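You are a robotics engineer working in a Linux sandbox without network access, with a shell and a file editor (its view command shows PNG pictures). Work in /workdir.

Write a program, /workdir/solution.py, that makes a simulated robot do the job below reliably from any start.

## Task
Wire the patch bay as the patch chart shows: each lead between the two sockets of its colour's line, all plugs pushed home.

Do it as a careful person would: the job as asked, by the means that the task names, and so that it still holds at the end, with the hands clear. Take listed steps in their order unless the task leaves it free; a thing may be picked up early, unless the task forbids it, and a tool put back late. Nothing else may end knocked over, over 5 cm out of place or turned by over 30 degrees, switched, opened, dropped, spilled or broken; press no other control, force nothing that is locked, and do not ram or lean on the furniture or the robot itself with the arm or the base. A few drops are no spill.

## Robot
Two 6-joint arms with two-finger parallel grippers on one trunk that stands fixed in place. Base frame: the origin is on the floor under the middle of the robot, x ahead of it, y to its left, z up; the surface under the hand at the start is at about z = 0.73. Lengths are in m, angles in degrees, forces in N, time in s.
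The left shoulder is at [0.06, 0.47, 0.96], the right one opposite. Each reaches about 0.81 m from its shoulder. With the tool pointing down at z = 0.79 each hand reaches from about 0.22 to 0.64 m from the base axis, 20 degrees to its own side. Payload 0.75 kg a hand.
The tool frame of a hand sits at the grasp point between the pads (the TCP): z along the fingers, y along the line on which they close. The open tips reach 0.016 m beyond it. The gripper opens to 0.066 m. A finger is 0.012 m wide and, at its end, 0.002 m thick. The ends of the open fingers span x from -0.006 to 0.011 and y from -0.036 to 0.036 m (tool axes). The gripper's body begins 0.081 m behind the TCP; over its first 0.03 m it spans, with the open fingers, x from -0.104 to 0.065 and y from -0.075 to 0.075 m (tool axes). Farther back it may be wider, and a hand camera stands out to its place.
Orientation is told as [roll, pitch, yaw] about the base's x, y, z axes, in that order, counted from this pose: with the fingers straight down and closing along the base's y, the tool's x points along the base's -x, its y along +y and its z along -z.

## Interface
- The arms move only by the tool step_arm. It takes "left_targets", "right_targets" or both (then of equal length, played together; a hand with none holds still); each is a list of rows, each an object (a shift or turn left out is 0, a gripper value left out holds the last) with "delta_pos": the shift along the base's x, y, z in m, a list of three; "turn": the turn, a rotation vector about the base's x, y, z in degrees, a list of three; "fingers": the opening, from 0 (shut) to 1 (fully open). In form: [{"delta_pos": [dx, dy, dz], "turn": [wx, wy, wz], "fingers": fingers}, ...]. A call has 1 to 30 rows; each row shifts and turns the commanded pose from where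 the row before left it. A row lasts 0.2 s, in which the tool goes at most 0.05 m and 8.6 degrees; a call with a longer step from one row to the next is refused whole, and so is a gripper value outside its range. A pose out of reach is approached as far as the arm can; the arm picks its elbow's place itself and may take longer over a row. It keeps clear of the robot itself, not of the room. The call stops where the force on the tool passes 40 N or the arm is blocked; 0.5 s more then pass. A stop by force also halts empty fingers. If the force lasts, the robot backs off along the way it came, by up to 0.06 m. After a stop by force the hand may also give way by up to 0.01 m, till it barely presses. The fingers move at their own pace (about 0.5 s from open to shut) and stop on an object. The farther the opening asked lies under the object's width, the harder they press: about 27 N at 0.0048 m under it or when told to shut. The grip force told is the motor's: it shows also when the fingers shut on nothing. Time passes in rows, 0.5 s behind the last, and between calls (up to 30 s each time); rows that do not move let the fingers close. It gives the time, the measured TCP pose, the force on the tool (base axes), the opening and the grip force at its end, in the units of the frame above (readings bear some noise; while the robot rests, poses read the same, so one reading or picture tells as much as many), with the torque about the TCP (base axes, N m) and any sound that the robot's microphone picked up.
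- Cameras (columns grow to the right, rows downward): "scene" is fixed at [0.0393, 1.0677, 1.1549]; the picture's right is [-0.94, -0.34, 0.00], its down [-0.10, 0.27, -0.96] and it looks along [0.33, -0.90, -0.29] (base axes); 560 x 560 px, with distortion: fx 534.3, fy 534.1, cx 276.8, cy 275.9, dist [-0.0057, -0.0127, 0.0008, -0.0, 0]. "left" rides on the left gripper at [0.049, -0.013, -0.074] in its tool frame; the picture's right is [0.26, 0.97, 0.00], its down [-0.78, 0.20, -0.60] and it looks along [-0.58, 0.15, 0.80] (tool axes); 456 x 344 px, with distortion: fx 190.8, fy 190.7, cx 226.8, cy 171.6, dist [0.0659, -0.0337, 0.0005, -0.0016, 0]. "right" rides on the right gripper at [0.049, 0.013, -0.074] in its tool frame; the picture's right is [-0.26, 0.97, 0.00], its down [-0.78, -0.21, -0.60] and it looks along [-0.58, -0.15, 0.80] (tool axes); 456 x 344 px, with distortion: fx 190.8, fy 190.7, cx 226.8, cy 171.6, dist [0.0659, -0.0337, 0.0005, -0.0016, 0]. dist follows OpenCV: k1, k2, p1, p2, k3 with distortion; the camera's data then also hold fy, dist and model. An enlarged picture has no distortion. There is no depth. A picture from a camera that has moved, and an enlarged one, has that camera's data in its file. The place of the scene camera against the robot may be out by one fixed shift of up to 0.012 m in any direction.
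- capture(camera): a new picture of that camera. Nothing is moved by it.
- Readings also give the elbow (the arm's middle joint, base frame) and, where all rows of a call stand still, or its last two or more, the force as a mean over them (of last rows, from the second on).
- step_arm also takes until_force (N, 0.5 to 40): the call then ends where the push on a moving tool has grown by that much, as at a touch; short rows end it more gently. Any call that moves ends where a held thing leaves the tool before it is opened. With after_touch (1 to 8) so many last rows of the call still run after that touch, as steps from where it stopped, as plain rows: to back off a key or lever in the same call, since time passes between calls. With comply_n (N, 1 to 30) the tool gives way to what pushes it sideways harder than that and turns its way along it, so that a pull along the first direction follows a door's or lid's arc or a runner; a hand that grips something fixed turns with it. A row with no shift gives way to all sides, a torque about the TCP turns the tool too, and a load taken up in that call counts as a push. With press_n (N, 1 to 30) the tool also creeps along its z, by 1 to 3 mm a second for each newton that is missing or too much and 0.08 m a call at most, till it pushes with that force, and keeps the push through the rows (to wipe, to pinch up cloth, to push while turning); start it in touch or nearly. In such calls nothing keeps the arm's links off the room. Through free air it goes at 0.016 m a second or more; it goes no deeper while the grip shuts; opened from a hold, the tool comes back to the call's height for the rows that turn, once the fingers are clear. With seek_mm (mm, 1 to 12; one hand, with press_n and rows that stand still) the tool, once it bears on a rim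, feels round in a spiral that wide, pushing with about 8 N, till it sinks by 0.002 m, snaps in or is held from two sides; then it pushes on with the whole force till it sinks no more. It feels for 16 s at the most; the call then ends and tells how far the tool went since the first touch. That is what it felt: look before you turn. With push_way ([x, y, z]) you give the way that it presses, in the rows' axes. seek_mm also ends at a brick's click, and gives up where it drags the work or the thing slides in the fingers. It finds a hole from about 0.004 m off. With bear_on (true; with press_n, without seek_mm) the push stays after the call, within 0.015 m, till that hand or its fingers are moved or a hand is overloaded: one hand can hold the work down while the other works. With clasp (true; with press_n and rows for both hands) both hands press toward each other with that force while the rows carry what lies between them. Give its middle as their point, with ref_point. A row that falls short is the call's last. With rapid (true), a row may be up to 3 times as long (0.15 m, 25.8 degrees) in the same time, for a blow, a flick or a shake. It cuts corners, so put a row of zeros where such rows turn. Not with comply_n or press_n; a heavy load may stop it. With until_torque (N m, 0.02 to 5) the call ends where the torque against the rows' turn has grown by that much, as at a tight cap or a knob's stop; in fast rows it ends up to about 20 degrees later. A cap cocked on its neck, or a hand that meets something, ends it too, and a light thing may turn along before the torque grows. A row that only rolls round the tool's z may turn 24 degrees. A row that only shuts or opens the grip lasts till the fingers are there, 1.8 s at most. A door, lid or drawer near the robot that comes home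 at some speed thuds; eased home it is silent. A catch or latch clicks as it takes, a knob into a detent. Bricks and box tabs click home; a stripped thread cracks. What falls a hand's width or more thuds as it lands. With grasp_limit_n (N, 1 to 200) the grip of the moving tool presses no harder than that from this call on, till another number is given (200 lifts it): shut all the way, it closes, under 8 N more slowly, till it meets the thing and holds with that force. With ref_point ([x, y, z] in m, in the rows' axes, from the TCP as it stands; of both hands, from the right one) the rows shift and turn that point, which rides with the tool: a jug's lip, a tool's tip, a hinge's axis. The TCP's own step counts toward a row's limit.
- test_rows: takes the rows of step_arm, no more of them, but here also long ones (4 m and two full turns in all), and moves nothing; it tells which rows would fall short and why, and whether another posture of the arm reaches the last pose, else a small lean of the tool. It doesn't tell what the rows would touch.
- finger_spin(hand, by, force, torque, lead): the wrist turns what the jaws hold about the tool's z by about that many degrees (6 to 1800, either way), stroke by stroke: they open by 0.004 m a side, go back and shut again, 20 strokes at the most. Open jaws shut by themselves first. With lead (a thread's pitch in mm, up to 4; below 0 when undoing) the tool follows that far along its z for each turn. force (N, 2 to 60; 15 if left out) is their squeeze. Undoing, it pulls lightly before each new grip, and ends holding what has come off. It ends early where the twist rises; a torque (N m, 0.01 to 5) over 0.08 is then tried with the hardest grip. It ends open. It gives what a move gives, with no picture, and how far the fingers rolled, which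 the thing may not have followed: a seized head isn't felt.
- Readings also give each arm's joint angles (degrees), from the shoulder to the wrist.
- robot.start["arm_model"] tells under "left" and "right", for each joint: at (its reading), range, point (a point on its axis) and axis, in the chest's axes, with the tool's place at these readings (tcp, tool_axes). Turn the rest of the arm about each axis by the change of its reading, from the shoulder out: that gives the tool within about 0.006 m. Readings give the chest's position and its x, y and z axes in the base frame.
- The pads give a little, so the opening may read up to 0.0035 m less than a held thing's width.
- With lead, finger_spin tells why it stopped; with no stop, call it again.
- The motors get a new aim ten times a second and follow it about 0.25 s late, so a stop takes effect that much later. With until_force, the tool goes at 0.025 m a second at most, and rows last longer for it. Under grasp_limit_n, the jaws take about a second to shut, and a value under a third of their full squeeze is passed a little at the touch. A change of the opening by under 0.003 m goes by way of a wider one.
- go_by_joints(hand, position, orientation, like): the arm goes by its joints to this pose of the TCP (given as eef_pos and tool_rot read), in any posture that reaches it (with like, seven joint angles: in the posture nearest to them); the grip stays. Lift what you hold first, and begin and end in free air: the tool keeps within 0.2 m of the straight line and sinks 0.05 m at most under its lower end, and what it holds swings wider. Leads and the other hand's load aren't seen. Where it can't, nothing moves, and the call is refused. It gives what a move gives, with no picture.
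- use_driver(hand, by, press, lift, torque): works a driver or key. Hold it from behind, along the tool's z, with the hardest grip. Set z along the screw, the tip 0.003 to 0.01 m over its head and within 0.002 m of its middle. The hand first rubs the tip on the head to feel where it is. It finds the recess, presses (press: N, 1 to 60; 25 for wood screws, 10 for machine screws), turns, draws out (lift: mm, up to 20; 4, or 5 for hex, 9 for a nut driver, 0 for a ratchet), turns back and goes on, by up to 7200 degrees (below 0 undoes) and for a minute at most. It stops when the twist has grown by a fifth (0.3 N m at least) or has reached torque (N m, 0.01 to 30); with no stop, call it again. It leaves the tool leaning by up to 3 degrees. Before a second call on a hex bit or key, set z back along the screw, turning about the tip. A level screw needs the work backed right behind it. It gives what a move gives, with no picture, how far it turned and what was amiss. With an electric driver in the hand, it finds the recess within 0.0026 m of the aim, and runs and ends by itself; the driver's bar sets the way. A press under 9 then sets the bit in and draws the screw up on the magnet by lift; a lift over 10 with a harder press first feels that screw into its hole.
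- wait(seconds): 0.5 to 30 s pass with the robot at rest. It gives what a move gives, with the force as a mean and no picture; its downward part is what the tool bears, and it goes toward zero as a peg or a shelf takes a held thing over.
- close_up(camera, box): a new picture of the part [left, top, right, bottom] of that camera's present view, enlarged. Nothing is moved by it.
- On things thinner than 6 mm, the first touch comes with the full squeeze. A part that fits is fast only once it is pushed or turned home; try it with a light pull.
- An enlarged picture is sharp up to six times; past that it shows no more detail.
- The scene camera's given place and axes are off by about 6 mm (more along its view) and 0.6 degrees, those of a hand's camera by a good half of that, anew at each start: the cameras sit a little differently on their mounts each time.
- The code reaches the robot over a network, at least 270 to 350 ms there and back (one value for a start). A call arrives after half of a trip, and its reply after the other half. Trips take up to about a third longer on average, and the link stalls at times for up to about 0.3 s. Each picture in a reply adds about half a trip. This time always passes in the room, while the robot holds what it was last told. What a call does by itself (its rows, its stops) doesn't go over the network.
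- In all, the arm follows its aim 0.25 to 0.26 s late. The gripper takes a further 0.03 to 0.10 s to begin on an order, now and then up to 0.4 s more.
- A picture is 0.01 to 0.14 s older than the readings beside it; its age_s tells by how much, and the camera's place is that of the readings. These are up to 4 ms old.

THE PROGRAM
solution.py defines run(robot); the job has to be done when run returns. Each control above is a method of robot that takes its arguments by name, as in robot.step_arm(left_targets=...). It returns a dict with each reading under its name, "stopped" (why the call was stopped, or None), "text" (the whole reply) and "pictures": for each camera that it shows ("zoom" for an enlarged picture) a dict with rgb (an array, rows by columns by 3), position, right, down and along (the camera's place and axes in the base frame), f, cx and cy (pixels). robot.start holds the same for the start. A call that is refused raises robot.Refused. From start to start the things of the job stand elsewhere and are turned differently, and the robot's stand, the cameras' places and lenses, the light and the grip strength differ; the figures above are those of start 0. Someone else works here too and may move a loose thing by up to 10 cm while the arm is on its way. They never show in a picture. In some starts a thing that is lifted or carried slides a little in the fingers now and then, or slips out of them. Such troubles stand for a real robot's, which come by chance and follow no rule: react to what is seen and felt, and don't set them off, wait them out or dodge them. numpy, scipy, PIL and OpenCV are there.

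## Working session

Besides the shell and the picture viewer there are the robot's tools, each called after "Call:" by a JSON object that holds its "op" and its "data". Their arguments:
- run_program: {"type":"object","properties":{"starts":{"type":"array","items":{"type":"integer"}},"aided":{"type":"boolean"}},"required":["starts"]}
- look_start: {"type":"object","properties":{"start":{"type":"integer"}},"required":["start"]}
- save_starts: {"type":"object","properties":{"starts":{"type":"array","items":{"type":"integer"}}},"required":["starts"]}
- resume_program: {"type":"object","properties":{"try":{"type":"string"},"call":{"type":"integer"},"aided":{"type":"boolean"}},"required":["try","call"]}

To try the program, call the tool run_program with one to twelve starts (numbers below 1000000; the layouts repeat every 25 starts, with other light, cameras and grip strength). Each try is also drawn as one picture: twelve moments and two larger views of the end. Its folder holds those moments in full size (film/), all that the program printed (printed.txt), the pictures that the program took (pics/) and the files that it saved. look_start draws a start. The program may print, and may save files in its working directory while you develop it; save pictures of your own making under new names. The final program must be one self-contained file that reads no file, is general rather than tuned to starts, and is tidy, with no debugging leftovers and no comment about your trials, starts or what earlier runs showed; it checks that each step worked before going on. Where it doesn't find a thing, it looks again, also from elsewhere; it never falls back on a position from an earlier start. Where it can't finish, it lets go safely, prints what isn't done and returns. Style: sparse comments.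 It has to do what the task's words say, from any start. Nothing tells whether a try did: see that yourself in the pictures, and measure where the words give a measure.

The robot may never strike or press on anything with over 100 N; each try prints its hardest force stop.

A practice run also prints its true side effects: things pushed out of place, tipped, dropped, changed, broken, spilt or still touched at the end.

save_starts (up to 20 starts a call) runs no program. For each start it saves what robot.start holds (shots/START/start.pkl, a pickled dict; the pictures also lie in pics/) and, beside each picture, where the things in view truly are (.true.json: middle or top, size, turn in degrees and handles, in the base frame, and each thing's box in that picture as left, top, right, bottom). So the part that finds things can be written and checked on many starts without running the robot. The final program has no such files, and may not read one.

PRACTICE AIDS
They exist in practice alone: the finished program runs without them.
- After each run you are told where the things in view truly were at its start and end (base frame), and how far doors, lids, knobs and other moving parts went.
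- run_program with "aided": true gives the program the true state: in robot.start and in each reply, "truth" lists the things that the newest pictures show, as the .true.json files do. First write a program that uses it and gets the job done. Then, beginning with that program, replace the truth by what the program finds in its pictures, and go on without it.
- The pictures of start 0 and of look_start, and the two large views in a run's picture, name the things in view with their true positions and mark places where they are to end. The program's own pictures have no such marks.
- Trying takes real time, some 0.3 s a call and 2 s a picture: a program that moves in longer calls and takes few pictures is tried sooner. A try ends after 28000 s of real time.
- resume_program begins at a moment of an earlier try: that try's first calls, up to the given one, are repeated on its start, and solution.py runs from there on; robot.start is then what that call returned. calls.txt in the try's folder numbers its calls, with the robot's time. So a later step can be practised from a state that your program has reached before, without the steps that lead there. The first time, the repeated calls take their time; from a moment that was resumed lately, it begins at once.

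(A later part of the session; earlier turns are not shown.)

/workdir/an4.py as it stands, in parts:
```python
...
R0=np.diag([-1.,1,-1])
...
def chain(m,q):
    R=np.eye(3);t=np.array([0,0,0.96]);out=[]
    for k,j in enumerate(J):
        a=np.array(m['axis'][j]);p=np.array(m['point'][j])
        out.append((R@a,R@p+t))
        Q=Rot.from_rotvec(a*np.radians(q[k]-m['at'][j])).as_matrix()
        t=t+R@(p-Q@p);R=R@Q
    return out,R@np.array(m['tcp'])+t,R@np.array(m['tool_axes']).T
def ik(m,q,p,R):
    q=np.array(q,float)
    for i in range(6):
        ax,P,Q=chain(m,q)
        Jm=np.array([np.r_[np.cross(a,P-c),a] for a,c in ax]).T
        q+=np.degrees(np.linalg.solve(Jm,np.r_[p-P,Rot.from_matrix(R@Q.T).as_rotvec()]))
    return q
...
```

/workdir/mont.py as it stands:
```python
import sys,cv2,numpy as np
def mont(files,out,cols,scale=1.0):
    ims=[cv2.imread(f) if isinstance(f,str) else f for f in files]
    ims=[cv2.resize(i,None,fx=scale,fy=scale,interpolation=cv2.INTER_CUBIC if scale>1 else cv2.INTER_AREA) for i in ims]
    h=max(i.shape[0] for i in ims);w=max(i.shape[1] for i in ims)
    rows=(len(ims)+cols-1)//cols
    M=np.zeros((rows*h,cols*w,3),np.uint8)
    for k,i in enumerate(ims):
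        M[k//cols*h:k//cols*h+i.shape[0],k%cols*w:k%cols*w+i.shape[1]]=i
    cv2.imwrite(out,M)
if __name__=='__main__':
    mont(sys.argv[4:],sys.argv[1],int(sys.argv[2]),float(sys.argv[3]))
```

```bash
cd /workdir; python3 -c "import matplotlib; print(matplotlib.__version__)"; cat > an5.py <<'E'
import pickle,numpy as np,cv2
from an4 import *
def rot(rpy): return Rot.from_euler('xyz',rpy,degrees=True).as_matrix()@R0
A={}
for s in(0,4,13):
    log=pickle.load(open(f'runs/006_start{s}/log.pkl','rb'));M=log[0][1]['arm_model']
    for h in('left','right'):
        rows=[]
        for t,r,c in log[1:]:
            q0=np.array(r[h+'_joint angles'])[J]
            q=ik(M[h],q0,np.array(r[h+'_eef_pos']),rot(r[h+'_tool_rot']));qc=ik(M[h],q0,*c[h])
            ax,P,Q=chain(M[h],q);Jm=np.array([np.r_[np.cross(a,P-c),a] for a,c in ax]).T
            tau=Jm.T@np.r_[r[h+'_force'],r[h+'_wrist_torque']]
            rows.append((t,q,qc,tau,r['time']))
        A[s,h]=rows
        E=np.array([b-a for t,a,b,c,_ in rows]);T=np.array([c for t,a,b,c,_ in rows])
        print(s,h,'k',np.array([np.polyfit(E[:,j],T[:,j],1) for j in range(6)]).T.round(3).tolist(),'res',np.array([np.std(E[:,j]-np.polyval(np.polyfit(T[:,j],E[:,j],1),T[:,j])) for j in range(6)]))
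        print('    max',E[:55].max(0),E[:55].min(0),'\n    max',E[55:].max(0),E[55:].min(0))
pickle.dump(A,open('fr.pkl','wb'))
rows=A[0,'left']
for i,(t,q,qc,tau,tm) in enumerate(rows[:48]): print(t[:2],tm,(qc-rows[0][1]).round(2),(q-rows[0][1]).round(2),(qc-q).round(2))
E
python3 an5.py
```

```text
0 left k [[-0.431, -0.627, -3.714, -0.371, 0.896, -0.036], [-0.114, 0.628, -4.031, 0.421, -0.269, -0.023]] res [0.258 0.548 0.228 0.354 0.256 0.406]
    max [ 0.218  0.955 -0.193  1.793  0.86  -0.484] [-0.769 -0.834 -1.999  0.639 -0.279 -1.719] 
    max [ 0.398  1.408 -0.368  2.132  0.41  -0.121] [-0.761  0.084 -1.674  0.052 -0.365 -2.005]
0 right k [[-0.238, -0.434, -3.072, -0.002, 0.476, -0.016], [0.095, 0.921, -3.346, 0.005, -0.221, 0.006]] res [0.321 0.705 0.337 0.911 0.47  1.03 ]
    max [ 0.59   1.588 -0.116  0.708  1.124  1.277] [-0.389 -0.067 -2.15  -1.575 -0.341 -0.601] 
    max [ 0.985  2.662 -0.136 -0.341  0.388  2.994] [-0.606  1.179 -1.581 -2.23  -0.746  0.635]
4 left k [[0.006, -0.477, -3.915, -0.146, 0.658, -0.031], [0.025, 0.755, -4.227, 0.062, -0.238, 0.022]] res [0.228 0.648 0.245 0.548 0.362 0.618]
    max [ 0.321  1.165 -0.183  1.153  1.073  0.628] [-0.579 -0.683 -2.292 -0.313 -0.311 -1.094] 
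    max [ 0.505  1.854 -0.328  0.832  0.403  1.61 ] [-0.329  0.163 -1.657 -1.341 -0.552 -0.412]
4 right k [[-0.111, -0.405, -3.358, -0.024, 0.349, -0.003], [0.027, 0.999, -3.594, -0.02, -0.092, 0.006]] res [0.279 0.757 0.34  1.285 0.572 1.369]
    max [ 0.542  2.046 -0.428  0.483  0.862  2.091] [-0.476  0.044 -2.243 -2.375 -0.648 -0.63 ] 
    max [ 0.735  3.006 -0.115 -1.395 -0.003  4.032] [-0.26   1.56  -1.531 -3.73  -1.161  1.628]
13 left k [[0.092, -0.667, -3.485, -0.085, 0.73, -0.036], [0.018, 0.864, -3.668, 0.009, -0.267, 0.011]] res [0.256 0.574 0.29  0.653 0.38  0.801]
    max [ 0.372  1.278 -0.259  1.21   1.081  1.438] [-0.552 -0.586 -2.229 -1.178 -0.037 -0.954] 
    max [ 0.582  1.79  -0.087  0.126  0.466  2.097] [-0.432  0.4   -1.337 -1.708 -0.73   0.098]
13 right k [[-0.096, -0.548, -2.757, -0.059, 0.298, -0.001], [0.071, 1.073, -3.723, -0.019, -0.248, 0.023]] res [0.318 0.643 0.368 1.052 0.482 1.239]
    max [ 0.514  1.749 -0.52   0.691  1.31   1.929] [-0.309 -0.032 -2.462 -1.639  0.264 -0.654] 
    max [ 0.924  2.523 -0.254 -0.919  0.374  3.984] [-0.421  0.962 -1.734 -3.239 -0.794  1.284]
go 2.9 [-0.19  0.71 -1.76  0.96  0.13 -0.86] [0. 0. 0. 0. 0. 0.] [-0.19  0.71 -1.76  0.96  0.13 -0.86]
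go 4.1 [ 0.02  0.02 -0.02  0.06  0.04 -0.  ] [ 0.01  0.11  1.03 -0.92 -0.49  0.88] [ 0.01 -0.09 -1.05  0.98  0.54 -0.88]
wa 5.5 [ 0.02  0.02 -0.02  0.06  0.04 -0.  ] [ 0.    0.08  1.1  -0.93 -0.55  0.8 ] [ 0.02 -0.06 -1.12  0.99  0.6  -0.8 ]
wa 6.7 [ 0.02  0.02 -0.02  0.06  0.04 -0.  ] [ 0.01  0.09  1.11 -0.94 -0.57  0.82] [ 0.01 -0.06 -1.13  1.01  0.61 -0.83]
go 7.8 [ 0.42 -0.58  0.78  0.66 -0.66  0.6 ] [ 0.34 -0.    1.77 -0.58 -1.13  1.38] [ 0.08 -0.57 -0.99  1.24  0.47 -0.78]
go 8.9 [ 0.82 -1.18  1.58  1.26 -1.36  1.2 ] [ 0.97 -0.35  2.27 -0.21 -1.49  2.55] [-0.15 -0.83 -0.69  1.47  0.13 -1.35]
go 9.9 [ 1.22 -1.78  2.38  1.86 -2.06  1.8 ] [ 1.31 -1.1   3.15  0.07 -2.17  3.25] [-0.09 -0.68 -0.77  1.79  0.11 -1.46]
go 10.9 [ 1.62 -2.38  3.18  2.46 -2.76  2.4 ] [ 1.53 -1.76  3.89  1.28 -2.95  3.36] [ 0.09 -0.62 -0.71  1.18  0.19 -0.96]
wa 12.3 [ 1.62 -2.38  3.18  2.46 -2.76  2.4 ] [ 1.66 -1.78  3.99  1.23 -3.    3.45] [-0.04 -0.59 -0.81  1.24  0.25 -1.06]
wa 13.6 [ 1.62 -2.38  3.18  2.46 -2.76  2.4 ] [ 1.67 -1.82  4.    1.24 -2.98  3.45] [-0.05 -0.56 -0.82  1.23  0.22 -1.05]
go 14.6 [ 1.22 -1.78  2.38  1.86 -2.06  1.8 ] [ 1.64 -1.85  3.83  0.87 -2.32  3.19] [-0.42  0.07 -1.45  0.99  0.26 -1.39]
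go 15.7 [ 0.82 -1.18  1.58  1.26 -1.36  1.2 ] [ 1.41 -1.76  3.06  0.34 -1.86  2.45] [-0.59  0.59 -1.48  0.92  0.5  -1.25]
go 16.8 [ 0.42 -0.58  0.78  0.66 -0.66  0.6 ] [ 0.93 -1.2   2.27 -0.12 -0.95  1.55] [-0.51  0.63 -1.5   0.78  0.3  -0.95]
go 17.8 [ 0.02  0.02 -0.02  0.06  0.04 -0.  ] [ 0.44 -0.62  1.49 -0.8  -0.48  1.2 ] [-0.42  0.64 -1.51  0.87  0.52 -1.2 ]
wa 19.1 [ 0.02  0.02 -0.02  0.06  0.04 -0.  ] [ 0.41 -0.59  1.42 -0.78 -0.46  1.15] [-0.39  0.61 -1.44  0.85  0.51 -1.15]
wa 20.4 [ 0.02  0.02 -0.02  0.06  0.04 -0.  ] [ 0.39 -0.57  1.37 -0.76 -0.43  1.11] [-0.37  0.6  -1.39  0.82  0.48 -1.11]
go 21.5 [-0.38  0.62 -0.82 -0.54  0.74 -0.6 ] [ 0.12  0.01  0.7  -1.39  0.39  0.58] [-0.5   0.61 -1.52  0.85  0.35 -1.18]
go 22.5 [-0.78  1.22 -1.62 -1.14  1.44 -1.2 ] [-0.46  0.27  0.32 -1.78  0.62 -0.25] [-0.32  0.96 -1.94  0.64  0.82 -0.95]
go 23.6 [-1.18  1.82 -2.42 -1.74  2.14 -1.8 ] [-0.94  1.18 -0.69 -2.48  1.38 -1.11] [-0.24  0.64 -1.73  0.74  0.76 -0.69]
go 24.6 [-1.58  2.42 -3.22 -2.34  2.84 -2.4 ] [-1.05  1.66 -1.27 -3.52  1.99 -0.86] [-0.53  0.77 -1.95  1.19  0.86 -1.54]
wa 25.9 [-1.58  2.42 -3.22 -2.34  2.84 -2.4 ] [-1.07  1.77 -1.43 -3.49  2.02 -0.93] [-0.51  0.66 -1.79  1.15  0.82 -1.47]
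wa 27.2 [-1.58  2.42 -3.22 -2.34  2.84 -2.4 ] [-1.09  1.78 -1.49 -3.47  2.05 -0.97] [-0.49  0.64 -1.73  1.13  0.79 -1.43]
go 28.2 [-1.18  1.82 -2.42 -1.74  2.14 -1.8 ] [-1.05  1.79 -1.49 -3.27  1.68 -0.81] [-0.12  0.03 -0.93  1.54  0.46 -0.99]
go 29.3 [-0.78  1.22 -1.62 -1.14  1.44 -1.2 ] [-0.99  1.78 -0.86 -2.19  1.03 -0.6 ] [ 0.21 -0.55 -0.76  1.05  0.41 -0.6 ]
go 30.3 [-0.38  0.62 -0.82 -0.54  0.74 -0.6 ] [-0.6   1.2   0.14 -1.85  0.23 -0.01] [ 0.22 -0.57 -0.96  1.32  0.51 -0.59]
go 31.4 [ 0.02  0.02 -0.02  0.06  0.04 -0.  ] [ 0.05  0.59  0.76 -1.53  0.06  1.09] [-0.03 -0.57 -0.78  1.59 -0.01 -1.09]
wa 32.7 [ 0.02  0.02 -0.02  0.06  0.04 -0.  ] [ 0.08  0.58  0.79 -1.54  0.05  1.12] [-0.05 -0.55 -0.81  1.6  -0.01 -1.13]
wa 34.0 [ 0.02  0.02 -0.02  0.06  0.04 -0.  ] [ 0.08  0.55  0.83 -1.54  0.05  1.13] [-0.06 -0.52 -0.85  1.6  -0.01 -1.13]
go 35.0 [ 0.42 -0.58  0.78  0.66 -0.66  0.6 ] [ 0.36  0.11  1.45 -0.84 -0.82  1.45] [ 0.06 -0.69 -0.67  1.5   0.17 -0.85]
go 36.1 [ 0.82 -1.18  1.58  1.26 -1.36  1.2 ] [ 0.71 -0.5   2.33 -0.1  -1.56  2.3 ] [ 0.11 -0.68 -0.75  1.36  0.2  -1.1 ]
go 37.6 [ 0.43 -0.9  -2.32 -1.87  1.3   1.65] [ 0.71 -0.67 -0.89 -3.16  0.96  2.79] [-0.27 -0.22 -1.43  1.29  0.34 -1.14]
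wa 39.4 [ 0.43 -0.9  -2.32 -1.87  1.3   1.65] [ 0.68 -0.7  -0.91 -3.09  0.9   2.69] [-0.25 -0.2  -1.4   1.22  0.4  -1.04]
go 41.0 [ 1.09 -1.84  1.13 -1.23  1.5   0.17] [ 0.93 -1.26  2.08 -2.25  1.07  1.22] [ 0.16 -0.58 -0.95  1.02  0.42 -1.05]
go 42.4 [ 0.37 -0.44  2.47  1.99  0.78  0.6 ] [ 0.95 -1.11  3.32  0.63  0.5   1.55] [-0.58  0.67 -0.86  1.36  0.29 -0.95]
go 43.8 [-0.02  1.58  2.15 -0.5   0.33 -0.71] [ 0.56  0.83  3.37 -1.55 -0.09  0.45] [-0.58  0.75 -1.22  1.05  0.42 -1.17]
go 45.2 [-1.23  1.35  1.42 -0.98  1.55 -1.77] [-0.84  0.86  3.28 -1.92  0.69 -0.89] [-0.39  0.49 -1.86  0.94  0.86 -0.88]
go 46.8 [-0.27 -1.18 -2.07  0.39 -0.76  0.69] [-0.34 -0.78 -0.07 -1.24 -1.19  1.74] [ 0.07 -0.4  -2.    1.63  0.43 -1.05]
wa 48.6 [-0.27 -1.18 -2.07  0.39 -0.76  0.69] [-0.35 -0.81 -0.14 -1.14 -1.2   1.61] [ 0.08 -0.37 -1.93  1.52  0.44 -0.92]
go 50.3 [-0.16  1.84 -0.02 -0.24  0.52  1.98] [-0.26  1.14  1.27 -1.68 -0.14  3.01] [ 0.1   0.7  -1.29  1.44  0.66 -1.03]
go 51.7 [-0.24  0.96  1.04  1.79 -1.5   0.92] [-0.29  1.13  2.14  0.38 -1.92  2.39] [ 0.05 -0.17 -1.11  1.41  0.42 -1.48]
go 53.2 [-1.03  1.91  1.93  1.35 -0.04 -1.07] [-0.45  1.18  3.05  0.05 -0.77  0.46] [-0.58  0.73 -1.12  1.31  0.73 -1.53]
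go 54.6 [-1.36  0.95  0.55 -1.82  0.92 -1.94] [-0.88  1.2   2.17 -2.92  0.4  -0.74] [-0.48 -0.25 -1.61  1.1   0.52 -1.19]
go 56.2 [-0.45 -0.26  2.31  0.31 -0.92 -1.03] [-0.36  0.29  3.27 -0.91 -1.16  0.32] [-0.08 -0.55 -0.96  1.22  0.24 -1.36]
wa 58.0 [-0.45 -0.26  2.31  0.31 -0.92 -1.03] [-0.38  0.22  3.36 -0.87 -1.31  0.18] [-0.07 -0.47 -1.05  1.18  0.39 -1.22]
go 59.4 [ 0.95  0.27 -1.08 -0.28  1.31  0.51] [ 0.82  0.16  0.59 -1.    0.71  1.02] [ 0.13  0.11 -1.66  0.71  0.61 -0.51]
go 60.8 [-0.26  1.66 -2.3   1.35 -0.3   1.32] [ 0.25  0.91 -0.61 -0.05 -0.56  2.05] [-0.51  0.75 -1.7   1.4   0.26 -0.73]
go 62.5 [ 1.35 -1.47  1.8  -1.7  -0.43 -0.28] [ 1.24 -0.81  2.73 -3.11 -1.01  1.24] [ 0.11 -0.66 -0.93  1.42  0.58 -1.52]
go 63.9 [ 1.16  0.07 -0.8   2.04 -0.69 -1.27] [ 1.32 -0.51  0.79  0.52 -1.06  0.24] [-0.15  0.57 -1.59  1.53  0.37 -1.51]Traceback (most recent call last):
  File "<string>", line 1, in <module>
    import matplotlib; print(matplotlib.__version__)
    ^^^^^^^^^^^^^^^^^
ModuleNotFoundError: No module named 'matplotlib'
```

```bash
cd /workdir; cat > plot.py <<'E'
import numpy as np,cv2
COL=[(200,0,0),(0,0,220),(0,150,0),(0,140,255),(150,0,150),(0,0,0)]
def plot(series,title='',w=420,h=220,line=True):
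    im=np.full((h,w,3),255,'u1')
    xs=np.concatenate([np.asarray(s[0],float) for s in series]);ys=np.concatenate([np.asarray(s[1],float) for s in series])
    x0,x1,y0,y1=xs.min(),xs.max(),ys.min(),ys.max()
    f=lambda x,y:np.c_[8+(np.asarray(x)-x0)/(x1-x0+1e-9)*(w-16),h-14-(np.asarray(y)-y0)/(y1-y0+1e-9)*(h-32)].astype('i4')
    if y0<0<y1: cv2.polylines(im,[f([x0,x1],[0,0])],False,(200,200,200))
    for k,(x,y) in enumerate(series):
        P=f(x,y)
        if line: cv2.polylines(im,[P],False,COL[k%6],1,cv2.LINE_AA)
        for p in P: cv2.circle(im,tuple(map(int,p)),2,COL[k%6],-1)
    cv2.putText(im,f'{title} x[{x0:.2f},{x1:.2f}] y[{y0:.2f},{y1:.2f}]',(3,12),0,0.42,(0,0,0),1,cv2.LINE_AA)
    cv2.rectangle(im,(0,0),(w-1,h-1),(128,128,128))
    return im
E
cat > an6.py <<'E'
import pickle,numpy as np
from plot import plot
from mont import mont
A=pickle.load(open('fr.pkl','rb'))
ims=[]
for j in range(6):
    for key in((0,'left'),(4,'right')):
        R=[r for r in A[key] if r[0]=='go'];n=np.arange(len(R))
        e=np.array([r[2]-r[1] for r in R]);t=np.array([r[3] for r in R])
        ims.append(plot([(n,e[:,j])],f'{key} e{j}',h=150));ims.append(plot([(n,-t[:,j])],f'-tau{j}',h=150))
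mont(ims,'v/a.png',4)
E
python3 an6.py
```

```text
(no output)
```

View /workdir/v/a.png

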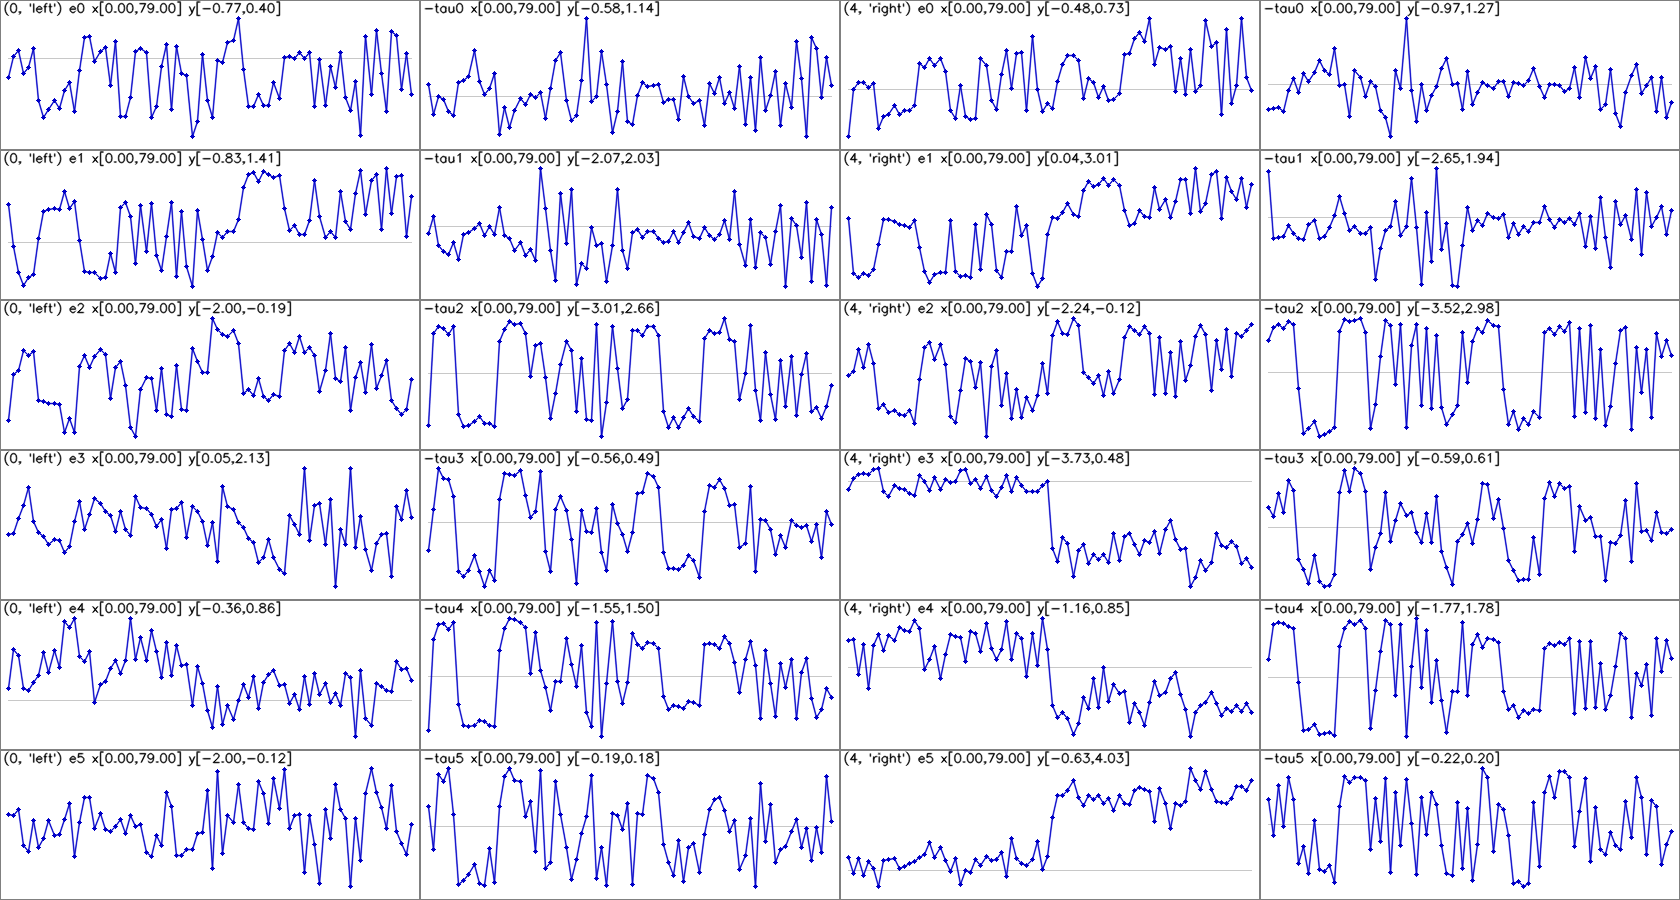

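```bash
cd /workdir; cat > an7.py <<'E'
import pickle,numpy as np
from an4 import *
def rot(rpy): return Rot.from_euler('xyz',rpy,degrees=True).as_matrix()@R0
log=pickle.load(open(f'runs/006_start4/log.pkl','rb'));h='right'
print(log[0][1][h+'_eef_pos'],log[0][1][h+'_tool_rot'])
for i,(t,r,c) in enumerate(log[1:]):
    if t=='go' and (i<22 or 48<i<72): print(i,r['time'],(c[h][0]*1000).round(1),((r[h+'_eef_pos']-c[h][0])*1000).round(1),Rot.from_matrix(rot(r[h+'_tool_rot'])@c[h][1].T).as_rotvec(degrees=True).round(2),r[h+'_force'],r[h+'_wrist_torque'],[l for l in r['text'].split('\n') if not l.startswith(('left_','right_','chest','time')) and 'allow' not in l])
E
python3 an7.py
```

```text
[0.3498, -0.0316, 0.9879] [-1.2, 0.8, 0.5]
0 2.5 [ 370. -130.  800.] [-4.8  1.7  8.5] [ 0.85 -0.3   0.91] [0.9, 2.3, 3.3] [-0.06, 0.04, 0.07] []
1 3.6 [ 365.  -127.9  809. ] [-3.  -3.7 -1.9] [-0.17  0.22  0.11] [5.6, 8.0, -4.9] [-0.08, 0.07, -0.07] []
4 7.3 [ 359.9 -126.2  809.9] [-1.5 -4.3 -1. ] [-0.72  0.12  0.49] [6.2, 8.2, -4.8] [-0.17, 0.02, 0.08] []
5 8.4 [ 354.7 -124.7  810.9] [-2.1 -4.2 -1.5] [-0.23  0.1   0.05] [5.1, 7.7, -4.8] [0.01, -0.05, -0.01] []
6 9.5 [ 349.6 -123.3  811.8] [-1.5 -4.1 -0.3] [-0.77  0.08  0.35] [6.4, 7.6, -3.6] [-0.2, -0.01, 0.1] []
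7 10.6 [ 344.4 -121.9  812.8] [-1.5 -3.7 -0.4] [-0.26 -0.08  0.41] [6.6, 7.4, -4.3] [-0.13, 0.05, 0.05] []
10 14.3 [ 349.6 -123.3  811.8] [-6.2 -4.   1. ] [-0.01 -0.04  0.31] [-1.4, -0.9, -1.6] [0.15, 0.03, -0.09] []
11 15.3 [ 354.7 -124.7  810.9] [-6.  -3.3  5.6] [0.34 0.1  0.46] [-5.9, -7.6, 0.9] [0.12, -0.03, -0.04] []
12 16.3 [ 359.9 -126.2  809.9] [-6.6 -3.2  5. ] [0.5  0.22 0.44] [-6.6, -7.5, 2.4] [0.17, 0.04, -0.12] []
13 17.5 [ 365.  -127.9  809. ] [-5.3 -3.9  4.9] [0.21 0.03 0.65] [-5.3, -7.0, 2.4] [0.12, 0.01, 0.06] []
16 21.2 [ 370.2 -129.5  808.1] [-6.3 -3.1  4.1] [0.49 0.12 0.37] [-6.2, -8.0, 1.3] [0.13, 0.04, -0.12] []
17 22.4 [ 375.4 -131.3  807.2] [-6.3 -3.5  3.8] [0.4  0.19 0.36] [-6.7, -7.8, 1.5] [0.17, 0.01, -0.11] []
18 23.4 [ 380.5 -133.2  806.3] [-6.2 -3.   3.8] [0.42 0.25 0.38] [-6.9, -7.7, 2.3] [0.17, 0.03, -0.09] []
19 24.5 [ 385.7 -135.1  805.4] [-6.6 -3.4  4.1] [0.54 0.29 0.45] [-6.4, -8.4, 3.3] [0.2, -0.02, -0.14] []
50 69.3 [ 361.2 -119.   811. ] [-3.2 -9.9 -5.4] [-0.65  0.86 -0.18] [-2.1, -2.0, -5.2] [0.19, 0.03, -0.12] []
51 70.9 [ 379.8 -114.3  823.4] [-6.4 -7.7 -7.3] [-1.42  0.98  0.84] [-0.4, -0.6, -5.2] [-0.16, 0.0, 0.02] []
52 72.3 [ 366.8 -140.9  813.7] [-4.2 -0.6 -2.3] [0.25 0.26 0.42] [5.1, 7.5, -5.7] [0.13, 0.01, -0.12] []
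53 73.8 [ 375.5 -125.9  812.7] [-4.4 -3.6  3.8] [-0.04 -0.03  0.74] [-1.2, -2.2, 1.9] [-0.11, 0.07, 0.02] []
54 75.8 [ 330. -300.  820.] [-3.5  0.7  6.7] [0.66 0.1  0.04] [4.1, 4.8, -4.1] [0.02, 0.07, -0.2] []
55 77.1 [ 326.3 -299.3  826.7] [-2.3  0.3  7.1] [0.63 0.21 0.15] [6.1, 4.6, -3.7] [0.13, 0.01, -0.03] []
58 80.9 [ 321.8 -297.9  826.8] [-1.6 -1.6  7.3] [ 0.24 -0.12  0.69] [6.7, 3.7, -3.5] [-0.22, 0.04, 0.13] []
59 81.9 [ 317.3 -296.5  826.9] [-1.5 -2.   8.2] [ 0.32 -0.18  0.6 ] [7.2, 4.4, -2.4] [-0.15, 0.03, 0.12] []
60 83.1 [ 312.8 -295.3  827.1] [-1.9 -1.   7.3] [ 0.53  0.33 -0.06] [6.1, 5.0, -3.0] [-0.09, 0.03, -0.13] []
61 84.1 [ 308.3 -294.   827.2] [-1.5 -1.6  6.8] [0.34 0.04 0.15] [6.8, 4.4, -3.0] [-0.14, 0.08, 0.03] []
64 87.9 [ 312.8 -295.3  827.1] [-5.5 -1.7  7.2] [ 0.61 -0.07  0.57] [-2.4, -2.3, 1.6] [0.07, -0.02, 0.08] []
65 89.1 [ 317.3 -296.5  826.9] [-6.2 -3.   7.7] [0.71 0.2  0.13] [-6.3, -3.4, -0.1] [0.1, -0.09, -0.01] []
66 90.1 [ 321.8 -297.9  826.8] [-6.1 -2.   7.1] [0.9  0.07 0.42] [-5.5, -3.2, 1.4] [0.17, -0.03, -0.16] []
67 91.2 [ 326.3 -299.3  826.7] [-6.6 -2.   7.7] [0.63 0.21 0.45] [-7.3, -4.2, 0.9] [0.15, -0.04, -0.16] []
70 95.0 [ 330.9 -300.9  826.6] [-7.  -1.8  7.6] [1.12 0.04 0.36] [-6.4, -3.4, 1.5] [0.16, 0.03, -0.17] []
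71 96.0 [ 335.5 -302.4  826.5] [-6.6 -1.   8. ] [0.85 0.25 0.29] [-6.7, -3.9, 1.0] [0.16, -0.03, -0.16] []
```

```bash
cd /workdir; df -h . | tail -1; mkdir -p src; cat > src/a_arm.py <<'E'
"""Wires a patch bay as its chart shows: lower row first, then the upper row."""
import itertools

import cv2
import numpy as np
from scipy.optimize import least_squares
from scipy.spatial.transform import Rotation

X, Y, Z = np.eye(3)
DEG = np.pi / 180
TABLE = 0.73
OPEN = 0.066
DOWN = np.diag([-1.0, 1.0, -1.0])


class Trouble(Exception):
    """A step did not work."""


def unit(v):
    return v / np.linalg.norm(v, axis=-1, keepdims=True)


def rot(v):
    return cv2.Rodrigues(np.asarray(v, float))[0]


def rotvec(R):
    return Rotation.from_matrix(R).as_rotvec()


def pose(R, p):
    T = np.eye(4)
    T[:3, :3], T[:3, 3] = R, p
    return T


def inv(T):
    return pose(T[:3, :3].T, -T[:3, :3].T @ T[:3, 3])


def apply(T, p):
    return np.asarray(p) @ T[:3, :3].T + T[:3, 3]


def shifted(T, d):
    return pose(T[:3, :3], T[:3, 3] + d)


def aimed(yaw=0.0, pitch=0.0, roll=0.0):
    """Tool facing yaw, its fingers swung forward by pitch and to the left by roll (degrees)."""
    return rot(Z * yaw * DEG) @ rot(X * roll * DEG) @ rot(-Y * pitch * DEG) @ DOWN


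def heading(v):
    return np.arctan2(v[1], v[0]) / DEG


# ---------------------------------------------------------------- arms

class Arm:
    """Kinematics of one arm, the errors of its readings, and its motion."""

    JOINTS = [0, 1, 3, 4, 5, 6]
    PLAY = np.array([0.27, 0.58, 0.40, 0.20, 0.17, 0.10]) * DEG
    # Spread of the errors: joint zeros, bending under weight, turn and shift of the camera.
    SPREAD = np.r_[np.array([1, 0.7, 0.7, 2.5, 1.5, 2.5]) * DEG, np.array([1, 1.5, 4, 4]) * DEG,
                   [0.35 * DEG] * 3, [0.003] * 3]

    def __init__(self, rig, side):
        self.rig, self.side = rig, side
        self.sign = 1 if side == "left" else -1
        model = rig.state["arm_model"][side]
        chest = np.array(rig.state["chest position"])
        self.axes = unit(np.array(model["axis"])[self.JOINTS])
        self.points = np.array(model["point"])[self.JOINTS] + chest
        self.at = np.array(model["at"])[self.JOINTS] * DEG
        self.limits = np.array(model["range"])[self.JOINTS] * DEG
        self.home = pose(rot(rotvec(np.array(model["tool_axes"]).T)), model["tcp"] + chest)
        self.wrist = apply(inv(self.home), self.points[4])
        self.shoulder = self.points[1]
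        picture = rig.state["pictures"][side]
        self.lens = {k: v for k, v in picture.items() if k != "rgb"}
        self.size = picture["rgb"].shape[1::-1]
        self.mount = inv(self.home) @ camera_pose(picture)
        self.errors = np.zeros(len(self.SPREAD))
        self.play = np.zeros(6)
        self.q = self.at.copy()

    def read(self, name):
        return np.array(self.rig.state[f"{self.side}_{name}"])

    def chain(self, q):
        """Joint axes, points on them and the tool's pose."""
        R, t = np.eye(3), np.zeros(3)
        axes, points = np.empty((6, 3)), np.empty((6, 3))
        for j, (a, p) in enumerate(zip(self.axes, self.points)):
            axes[j], points[j] = R @ a, R @ p + t
            R = R @ rot(a * (q[j] - self.at[j]))
            t = points[j] - R @ p
        return axes, points, pose(R, t) @ self.home

    def fk(self, q):
        return self.chain(q)[2]

    def levers(self, q):
        axes, points, T = self.chain(q)
        r = apply(T, [0, 0, -0.12]) - points
        return r[:, 0] * axes[:, 1] - r[:, 1] * axes[:, 0]

    def bend(self, levers, errors):
        return errors[:6] + np.r_[0, errors[6:10], 0] * levers

    def true(self, q):
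        return self.fk(q + self.bend(self.levers(q), self.errors))

    @property
    def tool(self):
        return self.true(self.q)

    def eye(self, errors=None):
        """The camera's pose in the tool frame."""
        e = self.errors if errors is None else errors
        return pose(self.mount[:3, :3] @ rot(e[10:13]), self.mount[:3, 3] + e[13:16])

    def ik(self, T):
        """Joint angles with the elbow up and the wrist bent down, or None."""
        w = apply(T, self.wrist) - self.shoulder
        upper, fore = self.points[2] - self.shoulder, self.points[4] - self.points[2]
        a, b, c = (np.linalg.norm(v) for v in (upper, fore, w))
        if not abs(a - b) + 0.02 < c < a + b - 1e-4:
            return None
        out = np.cross(self.axes[1], Z)
        rise = np.arctan2(w[2], np.hypot(*w[:2]))
        d1 = np.arctan2(upper[2], upper @ out) - rise - np.arccos((a * a + c * c - b * b) / (2 * a * c))
        d2 = np.arctan2(fore[2], fore @ out) - rise + np.arccos((b * b + c * c - a * a) / (2 * b * c)) - d1
        q = self.at + [(heading(w) - heading(out)) * DEG * self.axes[0][2], d1, d2, 0, 0, 0]
        q[3:5] = 0
        axes, _, straight = self.chain(q)
        ahead, side = straight[:3, 2], axes[4]
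        z = T[:3, 2]
        q[4] = np.arccos(np.clip(ahead @ z, -1, 1))
        hinge = np.cross(ahead, z)
        q[3] = np.arctan2(np.cross(side, hinge) @ axes[3], side @ hinge)
        axes, _, near = self.chain(q)
        q[5] += np.arctan2(np.cross(near[:3, 0], T[:3, 0]) @ axes[5], near[:3, 0] @ T[:3, 0])
        return self.refine((q + np.pi) % (2 * np.pi) - np.pi, T, 1)

    def refine(self, q, T, steps=3):
        for _ in range(steps):
            axes, points, now = self.chain(q)
            J = np.c_[np.cross(axes, now[:3, 3] - points), 0.2 * axes].T
            miss = np.r_[T[:3, 3] - now[:3, 3], 0.2 * rotvec(T[:3, :3] @ now[:3, :3].T)]
            q = q + np.linalg.solve(J.T @ J + 1e-7 * np.eye(6), J.T @ miss)
        return q

    def solve(self, T):
        """Joint readings at which the tool truly has this pose, or None."""
        q = self.ik(T)
        if q is None:
            return None
        return q - self.bend(self.levers(q - self.errors[:6]), self.errors)

    def margin(self, T):
        """Degrees left to the nearest joint stop or singular posture."""
        q = self.solve(T)
        if q is None:
            return -90.0
        room = np.minimum(q - self.limits[:, 0], self.limits[:, 1] - q) / DEG
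        return min(room.min() - 3, (q[2] / DEG - 30) / 2, q[4] / DEG - 10, 100 - abs(q[3]) / DEG)

    def update(self):
        R = Rotation.from_euler("xyz", self.read("tool_rot"), degrees=True).as_matrix() @ DOWN
        q = self.read("joint angles")[self.JOINTS] * DEG
        self.q = self.refine(q, pose(R, self.read("eef_pos")), 2)

    def plan(self, targets, step, turn):
        """Joint readings, row by row, along straight lines through the targets."""
        path = [self.q]
        for T in targets:
            q0, q1 = path[-1], self.solve(T)
            if q1 is None:
                raise Trouble(f"the {self.side} hand cannot reach {T[:3, 3].round(3)}")
            A, B = self.fk(q0), self.fk(q1)
            angle = max(np.linalg.norm(rotvec(B[:3, :3] @ A[:3, :3].T)), 0.7 * np.abs(q1 - q0).max()) / DEG
            n = int(max(np.linalg.norm(B[:3, 3] - A[:3, 3]) / step, angle / turn)) + 1
            for t in np.arange(1, n + 1) / n:
                q = q0 + t * (q1 - q0)
                if angle < 60:
                    R = rot(t * rotvec(B[:3, :3] @ A[:3, :3].T)) @ A[:3, :3]
                else:
                    R = self.fk(q)[:3, :3]
                line = self.ik(pose(R, A[:3, 3] + t * (B[:3, 3] - A[:3, 3])))
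                good = line is not None and line[2] > 24 * DEG and np.abs(line - q).max() < 60 * DEG
                path.append(line if good else q)
        return path

    def rows(self, path):
        """Rows that lead the joints along a path, taking up their friction play as they reverse."""
        play, rows = self.play, []
        last = self.fk(path[0] + play)
        for q0, q1 in zip(path, path[1:]):
            play = np.clip(play + 8 * (q1 - q0), -self.PLAY, self.PLAY)
            T = self.fk(q1 + play)
            shift, turn = T[:3, 3] - last[:3, 3], rotvec(T[:3, :3] @ last[:3, :3].T) / DEG
            n = int(max(np.linalg.norm(shift) / 0.049, np.linalg.norm(turn) / 8.5)) + 1
            rows += [{"delta_pos": (shift / n).tolist(), "turn": (turn / n).tolist()} for _ in range(n)]
            last = T
        return rows, play

    def send(self, rows, **options):
        for k in range(0, len(rows), 30):
            reply = self.rig.call("step_arm", **{self.side + "_targets": rows[k:k + 30]}, **options)
            if reply["stopped"]:
                break
        return reply

    def move(self, *targets, step=0.035, turn=7.5, fingers=None, **options):
        path = self.plan(targets, step, turn)
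        rows, play = self.rows(path)
        if fingers is not None:
            rows[0]["fingers"] = min(fingers / OPEN, 1.0)
        reply = self.send(rows, **options)
        self.play = np.clip(play + path[-1] - self.q, -self.PLAY, self.PLAY)
        if np.abs(path[-1] - path[0]).max() > 5 * DEG:
            self.play = play
        return reply

    def grip(self, width):
        return self.send([{"fingers": min(width / OPEN, 1.0)}])


# ---------------------------------------------------------------- pictures

def camera_pose(picture):
    R = np.array([picture["right"], picture["down"], picture["along"]]).T
    return pose(rot(rotvec(R)), picture["position"])


class View:
    """A picture of a hand camera, with the arm's posture when it was taken."""

    def __init__(self, arm, picture):
        self.arm, self.rgb, self.lens = arm, picture["rgb"], picture
        self.q = arm.q
        self.opening = float(arm.read("opening"))
        self.levers = arm.levers(self.q)
        self.swing = inv(arm.fk(self.q) @ arm.mount) @ camera_pose(picture)
        self.place()

    def place(self):
        self.tool = self.arm.true(self.q)
        self.in_tool = self.arm.eye() @ self.swing
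        self.pose = self.tool @ self.in_tool

    def project(self, points, camera=None):
        return pixels(self.lens, apply(inv(self.pose if camera is None else camera), points))

    def rays(self, px):
        """Directions in the camera's frame."""
        lens = self.lens
        K = np.array([[lens["f"], 0, lens["cx"]], [0, lens.get("fy", lens["f"]), lens["cy"]], [0, 0, 1]])
        xy = cv2.undistortPoints(np.reshape(px, (-1, 1, 2)).astype(float), K, lens.get("dist"))[:, 0]
        return unit(np.c_[xy, np.ones(len(xy))])

    def inside(self, px, margin=0):
        h, w = self.rgb.shape[:2]
        return ((px >= margin) & (px <= [w - 1 - margin, h - 1 - margin])).all(-1)


def pixels(lens, c):
    z = np.maximum(c[..., 2], 1e-3)
    x, y = c[..., 0] / z, c[..., 1] / z
    if lens.get("dist") is not None:
        k1, k2, p1, p2, k3 = lens["dist"]
        r2 = np.minimum(x * x + y * y, 3.0)
        g = 1 + r2 * (k1 + r2 * (k2 + r2 * k3))
        x, y = x * g + 2 * p1 * x * y + p2 * (r2 + 2 * x * x), y * g + p1 * (r2 + 2 * y * y) + 2 * p2 * x * y
    return np.stack([lens["f"] * x + lens["cx"], lens.get("fy", lens["f"]) * y + lens["cy"]], -1)


def sample(image, px):
    px = np.asarray(px, np.float32)
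    grid = px.reshape(-1, px.shape[-2], 2)
    out = cv2.remap(image, grid[..., 0], grid[..., 1], cv2.INTER_LINEAR, borderMode=cv2.BORDER_REPLICATE)
    return out.reshape(px.shape[:-1] + image.shape[2:])


class Rig:
    """The robot and its latest readings."""

    def __init__(self, robot):
        self.robot, self.state = robot, dict(robot.start)
        self.arms = [Arm(self, "left"), Arm(self, "right")]

    def call(self, name, **arguments):
        reply = getattr(self.robot, name)(**arguments)
        if "left_eef_pos" in reply:
            self.state.update(reply)
            for arm in self.arms:
                arm.update()
        return reply

    def look(self, arm, points=None, border=8):
        """The whole view, or a close-up round these points."""
        if points is None:
            return View(arm, self.call("capture", camera=arm.side)["pictures"][arm.side])
        px = pixels(arm.lens, apply(inv(arm.tool @ arm.eye()), points))
        size = np.array(arm.size)
        low, high = np.clip(px.min(0) - border, 0, size), np.clip(px.max(0) + border, 0, size)
        span = size * np.clip(((high - low) / size).max(), 1 / 6, 1)
        corner = np.clip((low + high - span) / 2, 0, size - span)
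        box = [int(round(v)) for v in (*corner, *(corner + span))]
        return View(arm, self.call("close_up", camera=arm.side, box=box)["pictures"]["zoom"])
E
cat > src/dev_rec.py <<'E'


# ---------------------------------------------------------------- development recorder
import pickle as _pickle, time as _time
class Recorder:
    def __init__(self, robot, name='rec.pkl'):
        self._r=robot; self.start=robot.start; self.Refused=robot.Refused; self.n=0
        self.f=open(name,'wb'); self._put('start',{},robot.start); self.t0=_time.time()
    def _put(self,name,args,r):
        r=dict(r)
        if 'pictures' in r:
            r['pictures']={k:{**{a:b for a,b in p.items() if a!='rgb'},'png':cv2.imencode('.png',p['rgb'])[1].tobytes()} for k,p in r['pictures'].items()}
        _pickle.dump((name,args,r),self.f); self.f.flush()
    def note(self,tag,**kw):
        _pickle.dump(('note',tag,kw),self.f); self.f.flush()
    def __getattr__(self,name):
        def f(**kw):
            r=getattr(self._r,name)(**kw); self.n+=1
            self._put(name,kw,r)
            extra=[l for l in r['text'].split('\n') if not l.startswith(('left_','right_','chest','time','taken','truth')) and 'allow' not in l and 'of its own' not in l]
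            if extra or r['stopped']: print(f'   [{self.n} t={r.get("time")}] {name}',r['stopped'],extra)
            return r
        return f
E
cat > src/x_survey.py <<'E'
def run(robot):
    robot=Recorder(robot); rig=Rig(robot); L,R=rig.arms
    park=lambda a:pose(aimed(0,10),[0.33,0.33*a.sign,1.0])
    L.move(park(L)); R.move(park(R))
    for a in (L,R):
        s=a.sign
        for tag,T in (('tabA',pose(aimed(0,20),[0.36,0.27*s,0.95])),('tabB',pose(aimed(-90*s,10),[0.38,0.27*s,0.93])),('tabC',pose(aimed(0,15),[0.36,0.08*s,0.93]))):
            a.move(T); robot.note(tag,side=a.side,T=T); print(tag,(a.tool-T)[:3,3].round(4),a.margin(T))
            rig.look(a)
            if tag=='tabC':
                for box in ([0,0,228,172],[228,0,456,172],[114,60,342,232]): rig.call('close_up',camera=a.side,box=box)
        T=pose(aimed(0,50),[0.34,0.03*s,0.88]); a.move(T); robot.note('bay',side=a.side,T=T); print('bay',(a.tool-T)[:3,3].round(4),a.margin(T))
        rig.look(a); rig.call('close_up',camera=a.side,box=[76,0,380,228])
        if s>0:
            T=pose(aimed(0,62),[0.36,0.33,0.99]); a.move(T); robot.note('chart',side=a.side,T=T); print('chart',(a.tool-T)[:3,3].round(4),a.margin(T))
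            rig.look(a); rig.call('close_up',camera=a.side,box=[76,0,380,228])
        T=pose(aimed(0,20),[0.33,0.12*s,0.82]); a.move(T)
        for w in (0.066,0.034,0.014):
            a.grip(w); robot.note('tips',side=a.side); rig.call('close_up',camera=a.side,box=[138,80,318,216])
        a.grip(0.066)
        for k in range(4):
            T=shifted(T,np.array([[6,0,3],[0,5,-5],[-5,-4,0],[2,2,2]][k])/1000)
            o=[]
            for i in range(4):
                a.move(T); o.append(((a.tool-T)[:3,3]*1000).round(1).tolist()+[round(np.linalg.norm(rotvec(a.tool[:3,:3]@T[:3,:3].T))/DEG,1)])
            print(o)
        o=[]
        for i in range(4):
            a.send([{}]); o.append(((a.tool-T)[:3,3]*1000).round(1).tolist())
        print('zero',o)
        a.move(park(a))
E
cat > lib.py <<'E'
import pickle,cv2,numpy as np,glob,sys
np.set_printoptions(precision=4,suppress=True,linewidth=170)
def load(path):
    out=[]
    with open(path,'rb') as f:
        while True:
            try: e=pickle.load(f)
            except Exception: break
            if e[0]!='note':
                for p in e[2].get('pictures',{}).values(): p['rgb']=cv2.imdecode(np.frombuffer(p.pop('png'),'u1'),1)
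            out.append(e)
    return out
def core():
    import types
    m=types.ModuleType('core'); sys.modules['core']=m
    for f in sorted(glob.glob('/workdir/src/[a-w]_*.py')): exec(compile(open(f).read(),f,'exec'),m.__dict__)
    return m
class Fake:
    def __init__(s,start): s.start=start
def views(C,path):
    """all hand views of a record, with the latest note"""
    log=load(path); rig=C.Rig(Fake(log[0][2])); out=[]; tag=None;n=0;kw={}
    for name,args,r in log[1:]:
        if name=='note': tag=args;kw=r; continue
        n+=1
        if 'left_eef_pos' in r:
            rig.state.update(r)
            for a in rig.arms: a.update()
        if name in('capture','close_up') and args['camera']!='scene':
            a=rig.arms[args['camera']=='right']; v=C.View(a,list(r['pictures'].values())[0]); v.tag=tag; v.n=n; v.kw=kw; out.append(v)
    return rig,out
E
cat > mk.sh <<'E'
#!/bin/bash
cd /workdir; cat src/[a-w]_*.py src/dev_rec.py src/$1.py > solution.py; python3 -m py_compile solution.py && echo built
E
chmod +x mk.sh; ./mk.sh x_survey; cat > t1.py <<'E'
from lib import *
C=core()
rig=C.Rig(Fake(pickle.load(open('shots/0/start.pkl','rb'))))
rng=np.random.default_rng(0)
for a in rig.arms:
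    print(a.wrist,a.mount)
    for k in range(3):
        q=rng.uniform([0,0,40,-60,20,-170],[70,60,120,60,100,170])*C.DEG
        print((a.ik(a.fk(q))-q)/C.DEG)
    s=a.sign
    for T in (C.pose(C.aimed(0,20),[0.36,0.27*s,0.95]),C.pose(C.aimed(-90*s,10),[0.38,0.27*s,0.93]),C.pose(C.aimed(0,50),[0.34,0.03*s,0.88]),C.pose(C.aimed(0,62),[0.36,0.33*s,0.99]),C.pose(C.aimed(0,20),[0.33,0.12*s,0.82])):
        print(a.margin(T),a.solve(T)/C.DEG)
E
python3 t1.py
```

```text
/dev/vda        252G  1.6G   80G   2% /
built
[-0.0001  0.     -0.1997] [[ 0.2565 -0.7761 -0.5762  0.0481]
 [ 0.9666  0.2063  0.1523 -0.0125]
 [ 0.0007 -0.596   0.803  -0.0736]
 [ 0.      0.      0.      1.    ]]
[ 0. -0.  0. -0.  0.  0.]
[-0. -0. -0.  0.  0.  0.]
[ 0. -0. -0. -0.  0. -0.]
40.97478377991786 [ 40.7935  -4.8599 119.7285 -16.6772  50.9748  49.6902]
39.67713419151945 [ 27.3276   5.4981 109.3543  10.1229  60.9273 -67.3175]
31.14664024937494 [ 73.8907  32.6685  92.2933 -61.1225  57.1312 110.3285]
13.041098905824654 [ 48.5317 -21.6896 147.8222 -86.9589  41.4767 113.9199]
31.199533745371042 [ 60.0382  24.8079 106.8822 -26.6694  41.1995  79.1442]
[-0.0001 -0.     -0.1998] [[-0.2552 -0.7765 -0.5761  0.0494]
 [ 0.9669 -0.2043 -0.153   0.0132]
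 [ 0.0012 -0.5961  0.8029 -0.0746]
 [ 0.      0.      0.      1.    ]]
[ 0. -0.  0. -0.  0. -0.]
[-0. -0. -0. -0. -0.  0.]
[-0. -0.  0.  0. -0. -0.]
40.978682177482696 [ 40.7955  -4.8595 119.7269 -16.6763  50.9787  49.6811]
39.6806287049508 [ 27.3328   5.4943 109.3613  10.1216  60.9221 -67.321 ]
31.143593042917317 [ 73.9012  32.6664  92.2872 -61.1131  57.1424 110.3153]
13.061515247856434 [ 48.5563 -21.6946 147.8247 -86.9385  41.4954 113.9047]
31.206251665298495 [ 60.0414  24.8071 106.8793 -26.6646  41.2063  79.1311]
```

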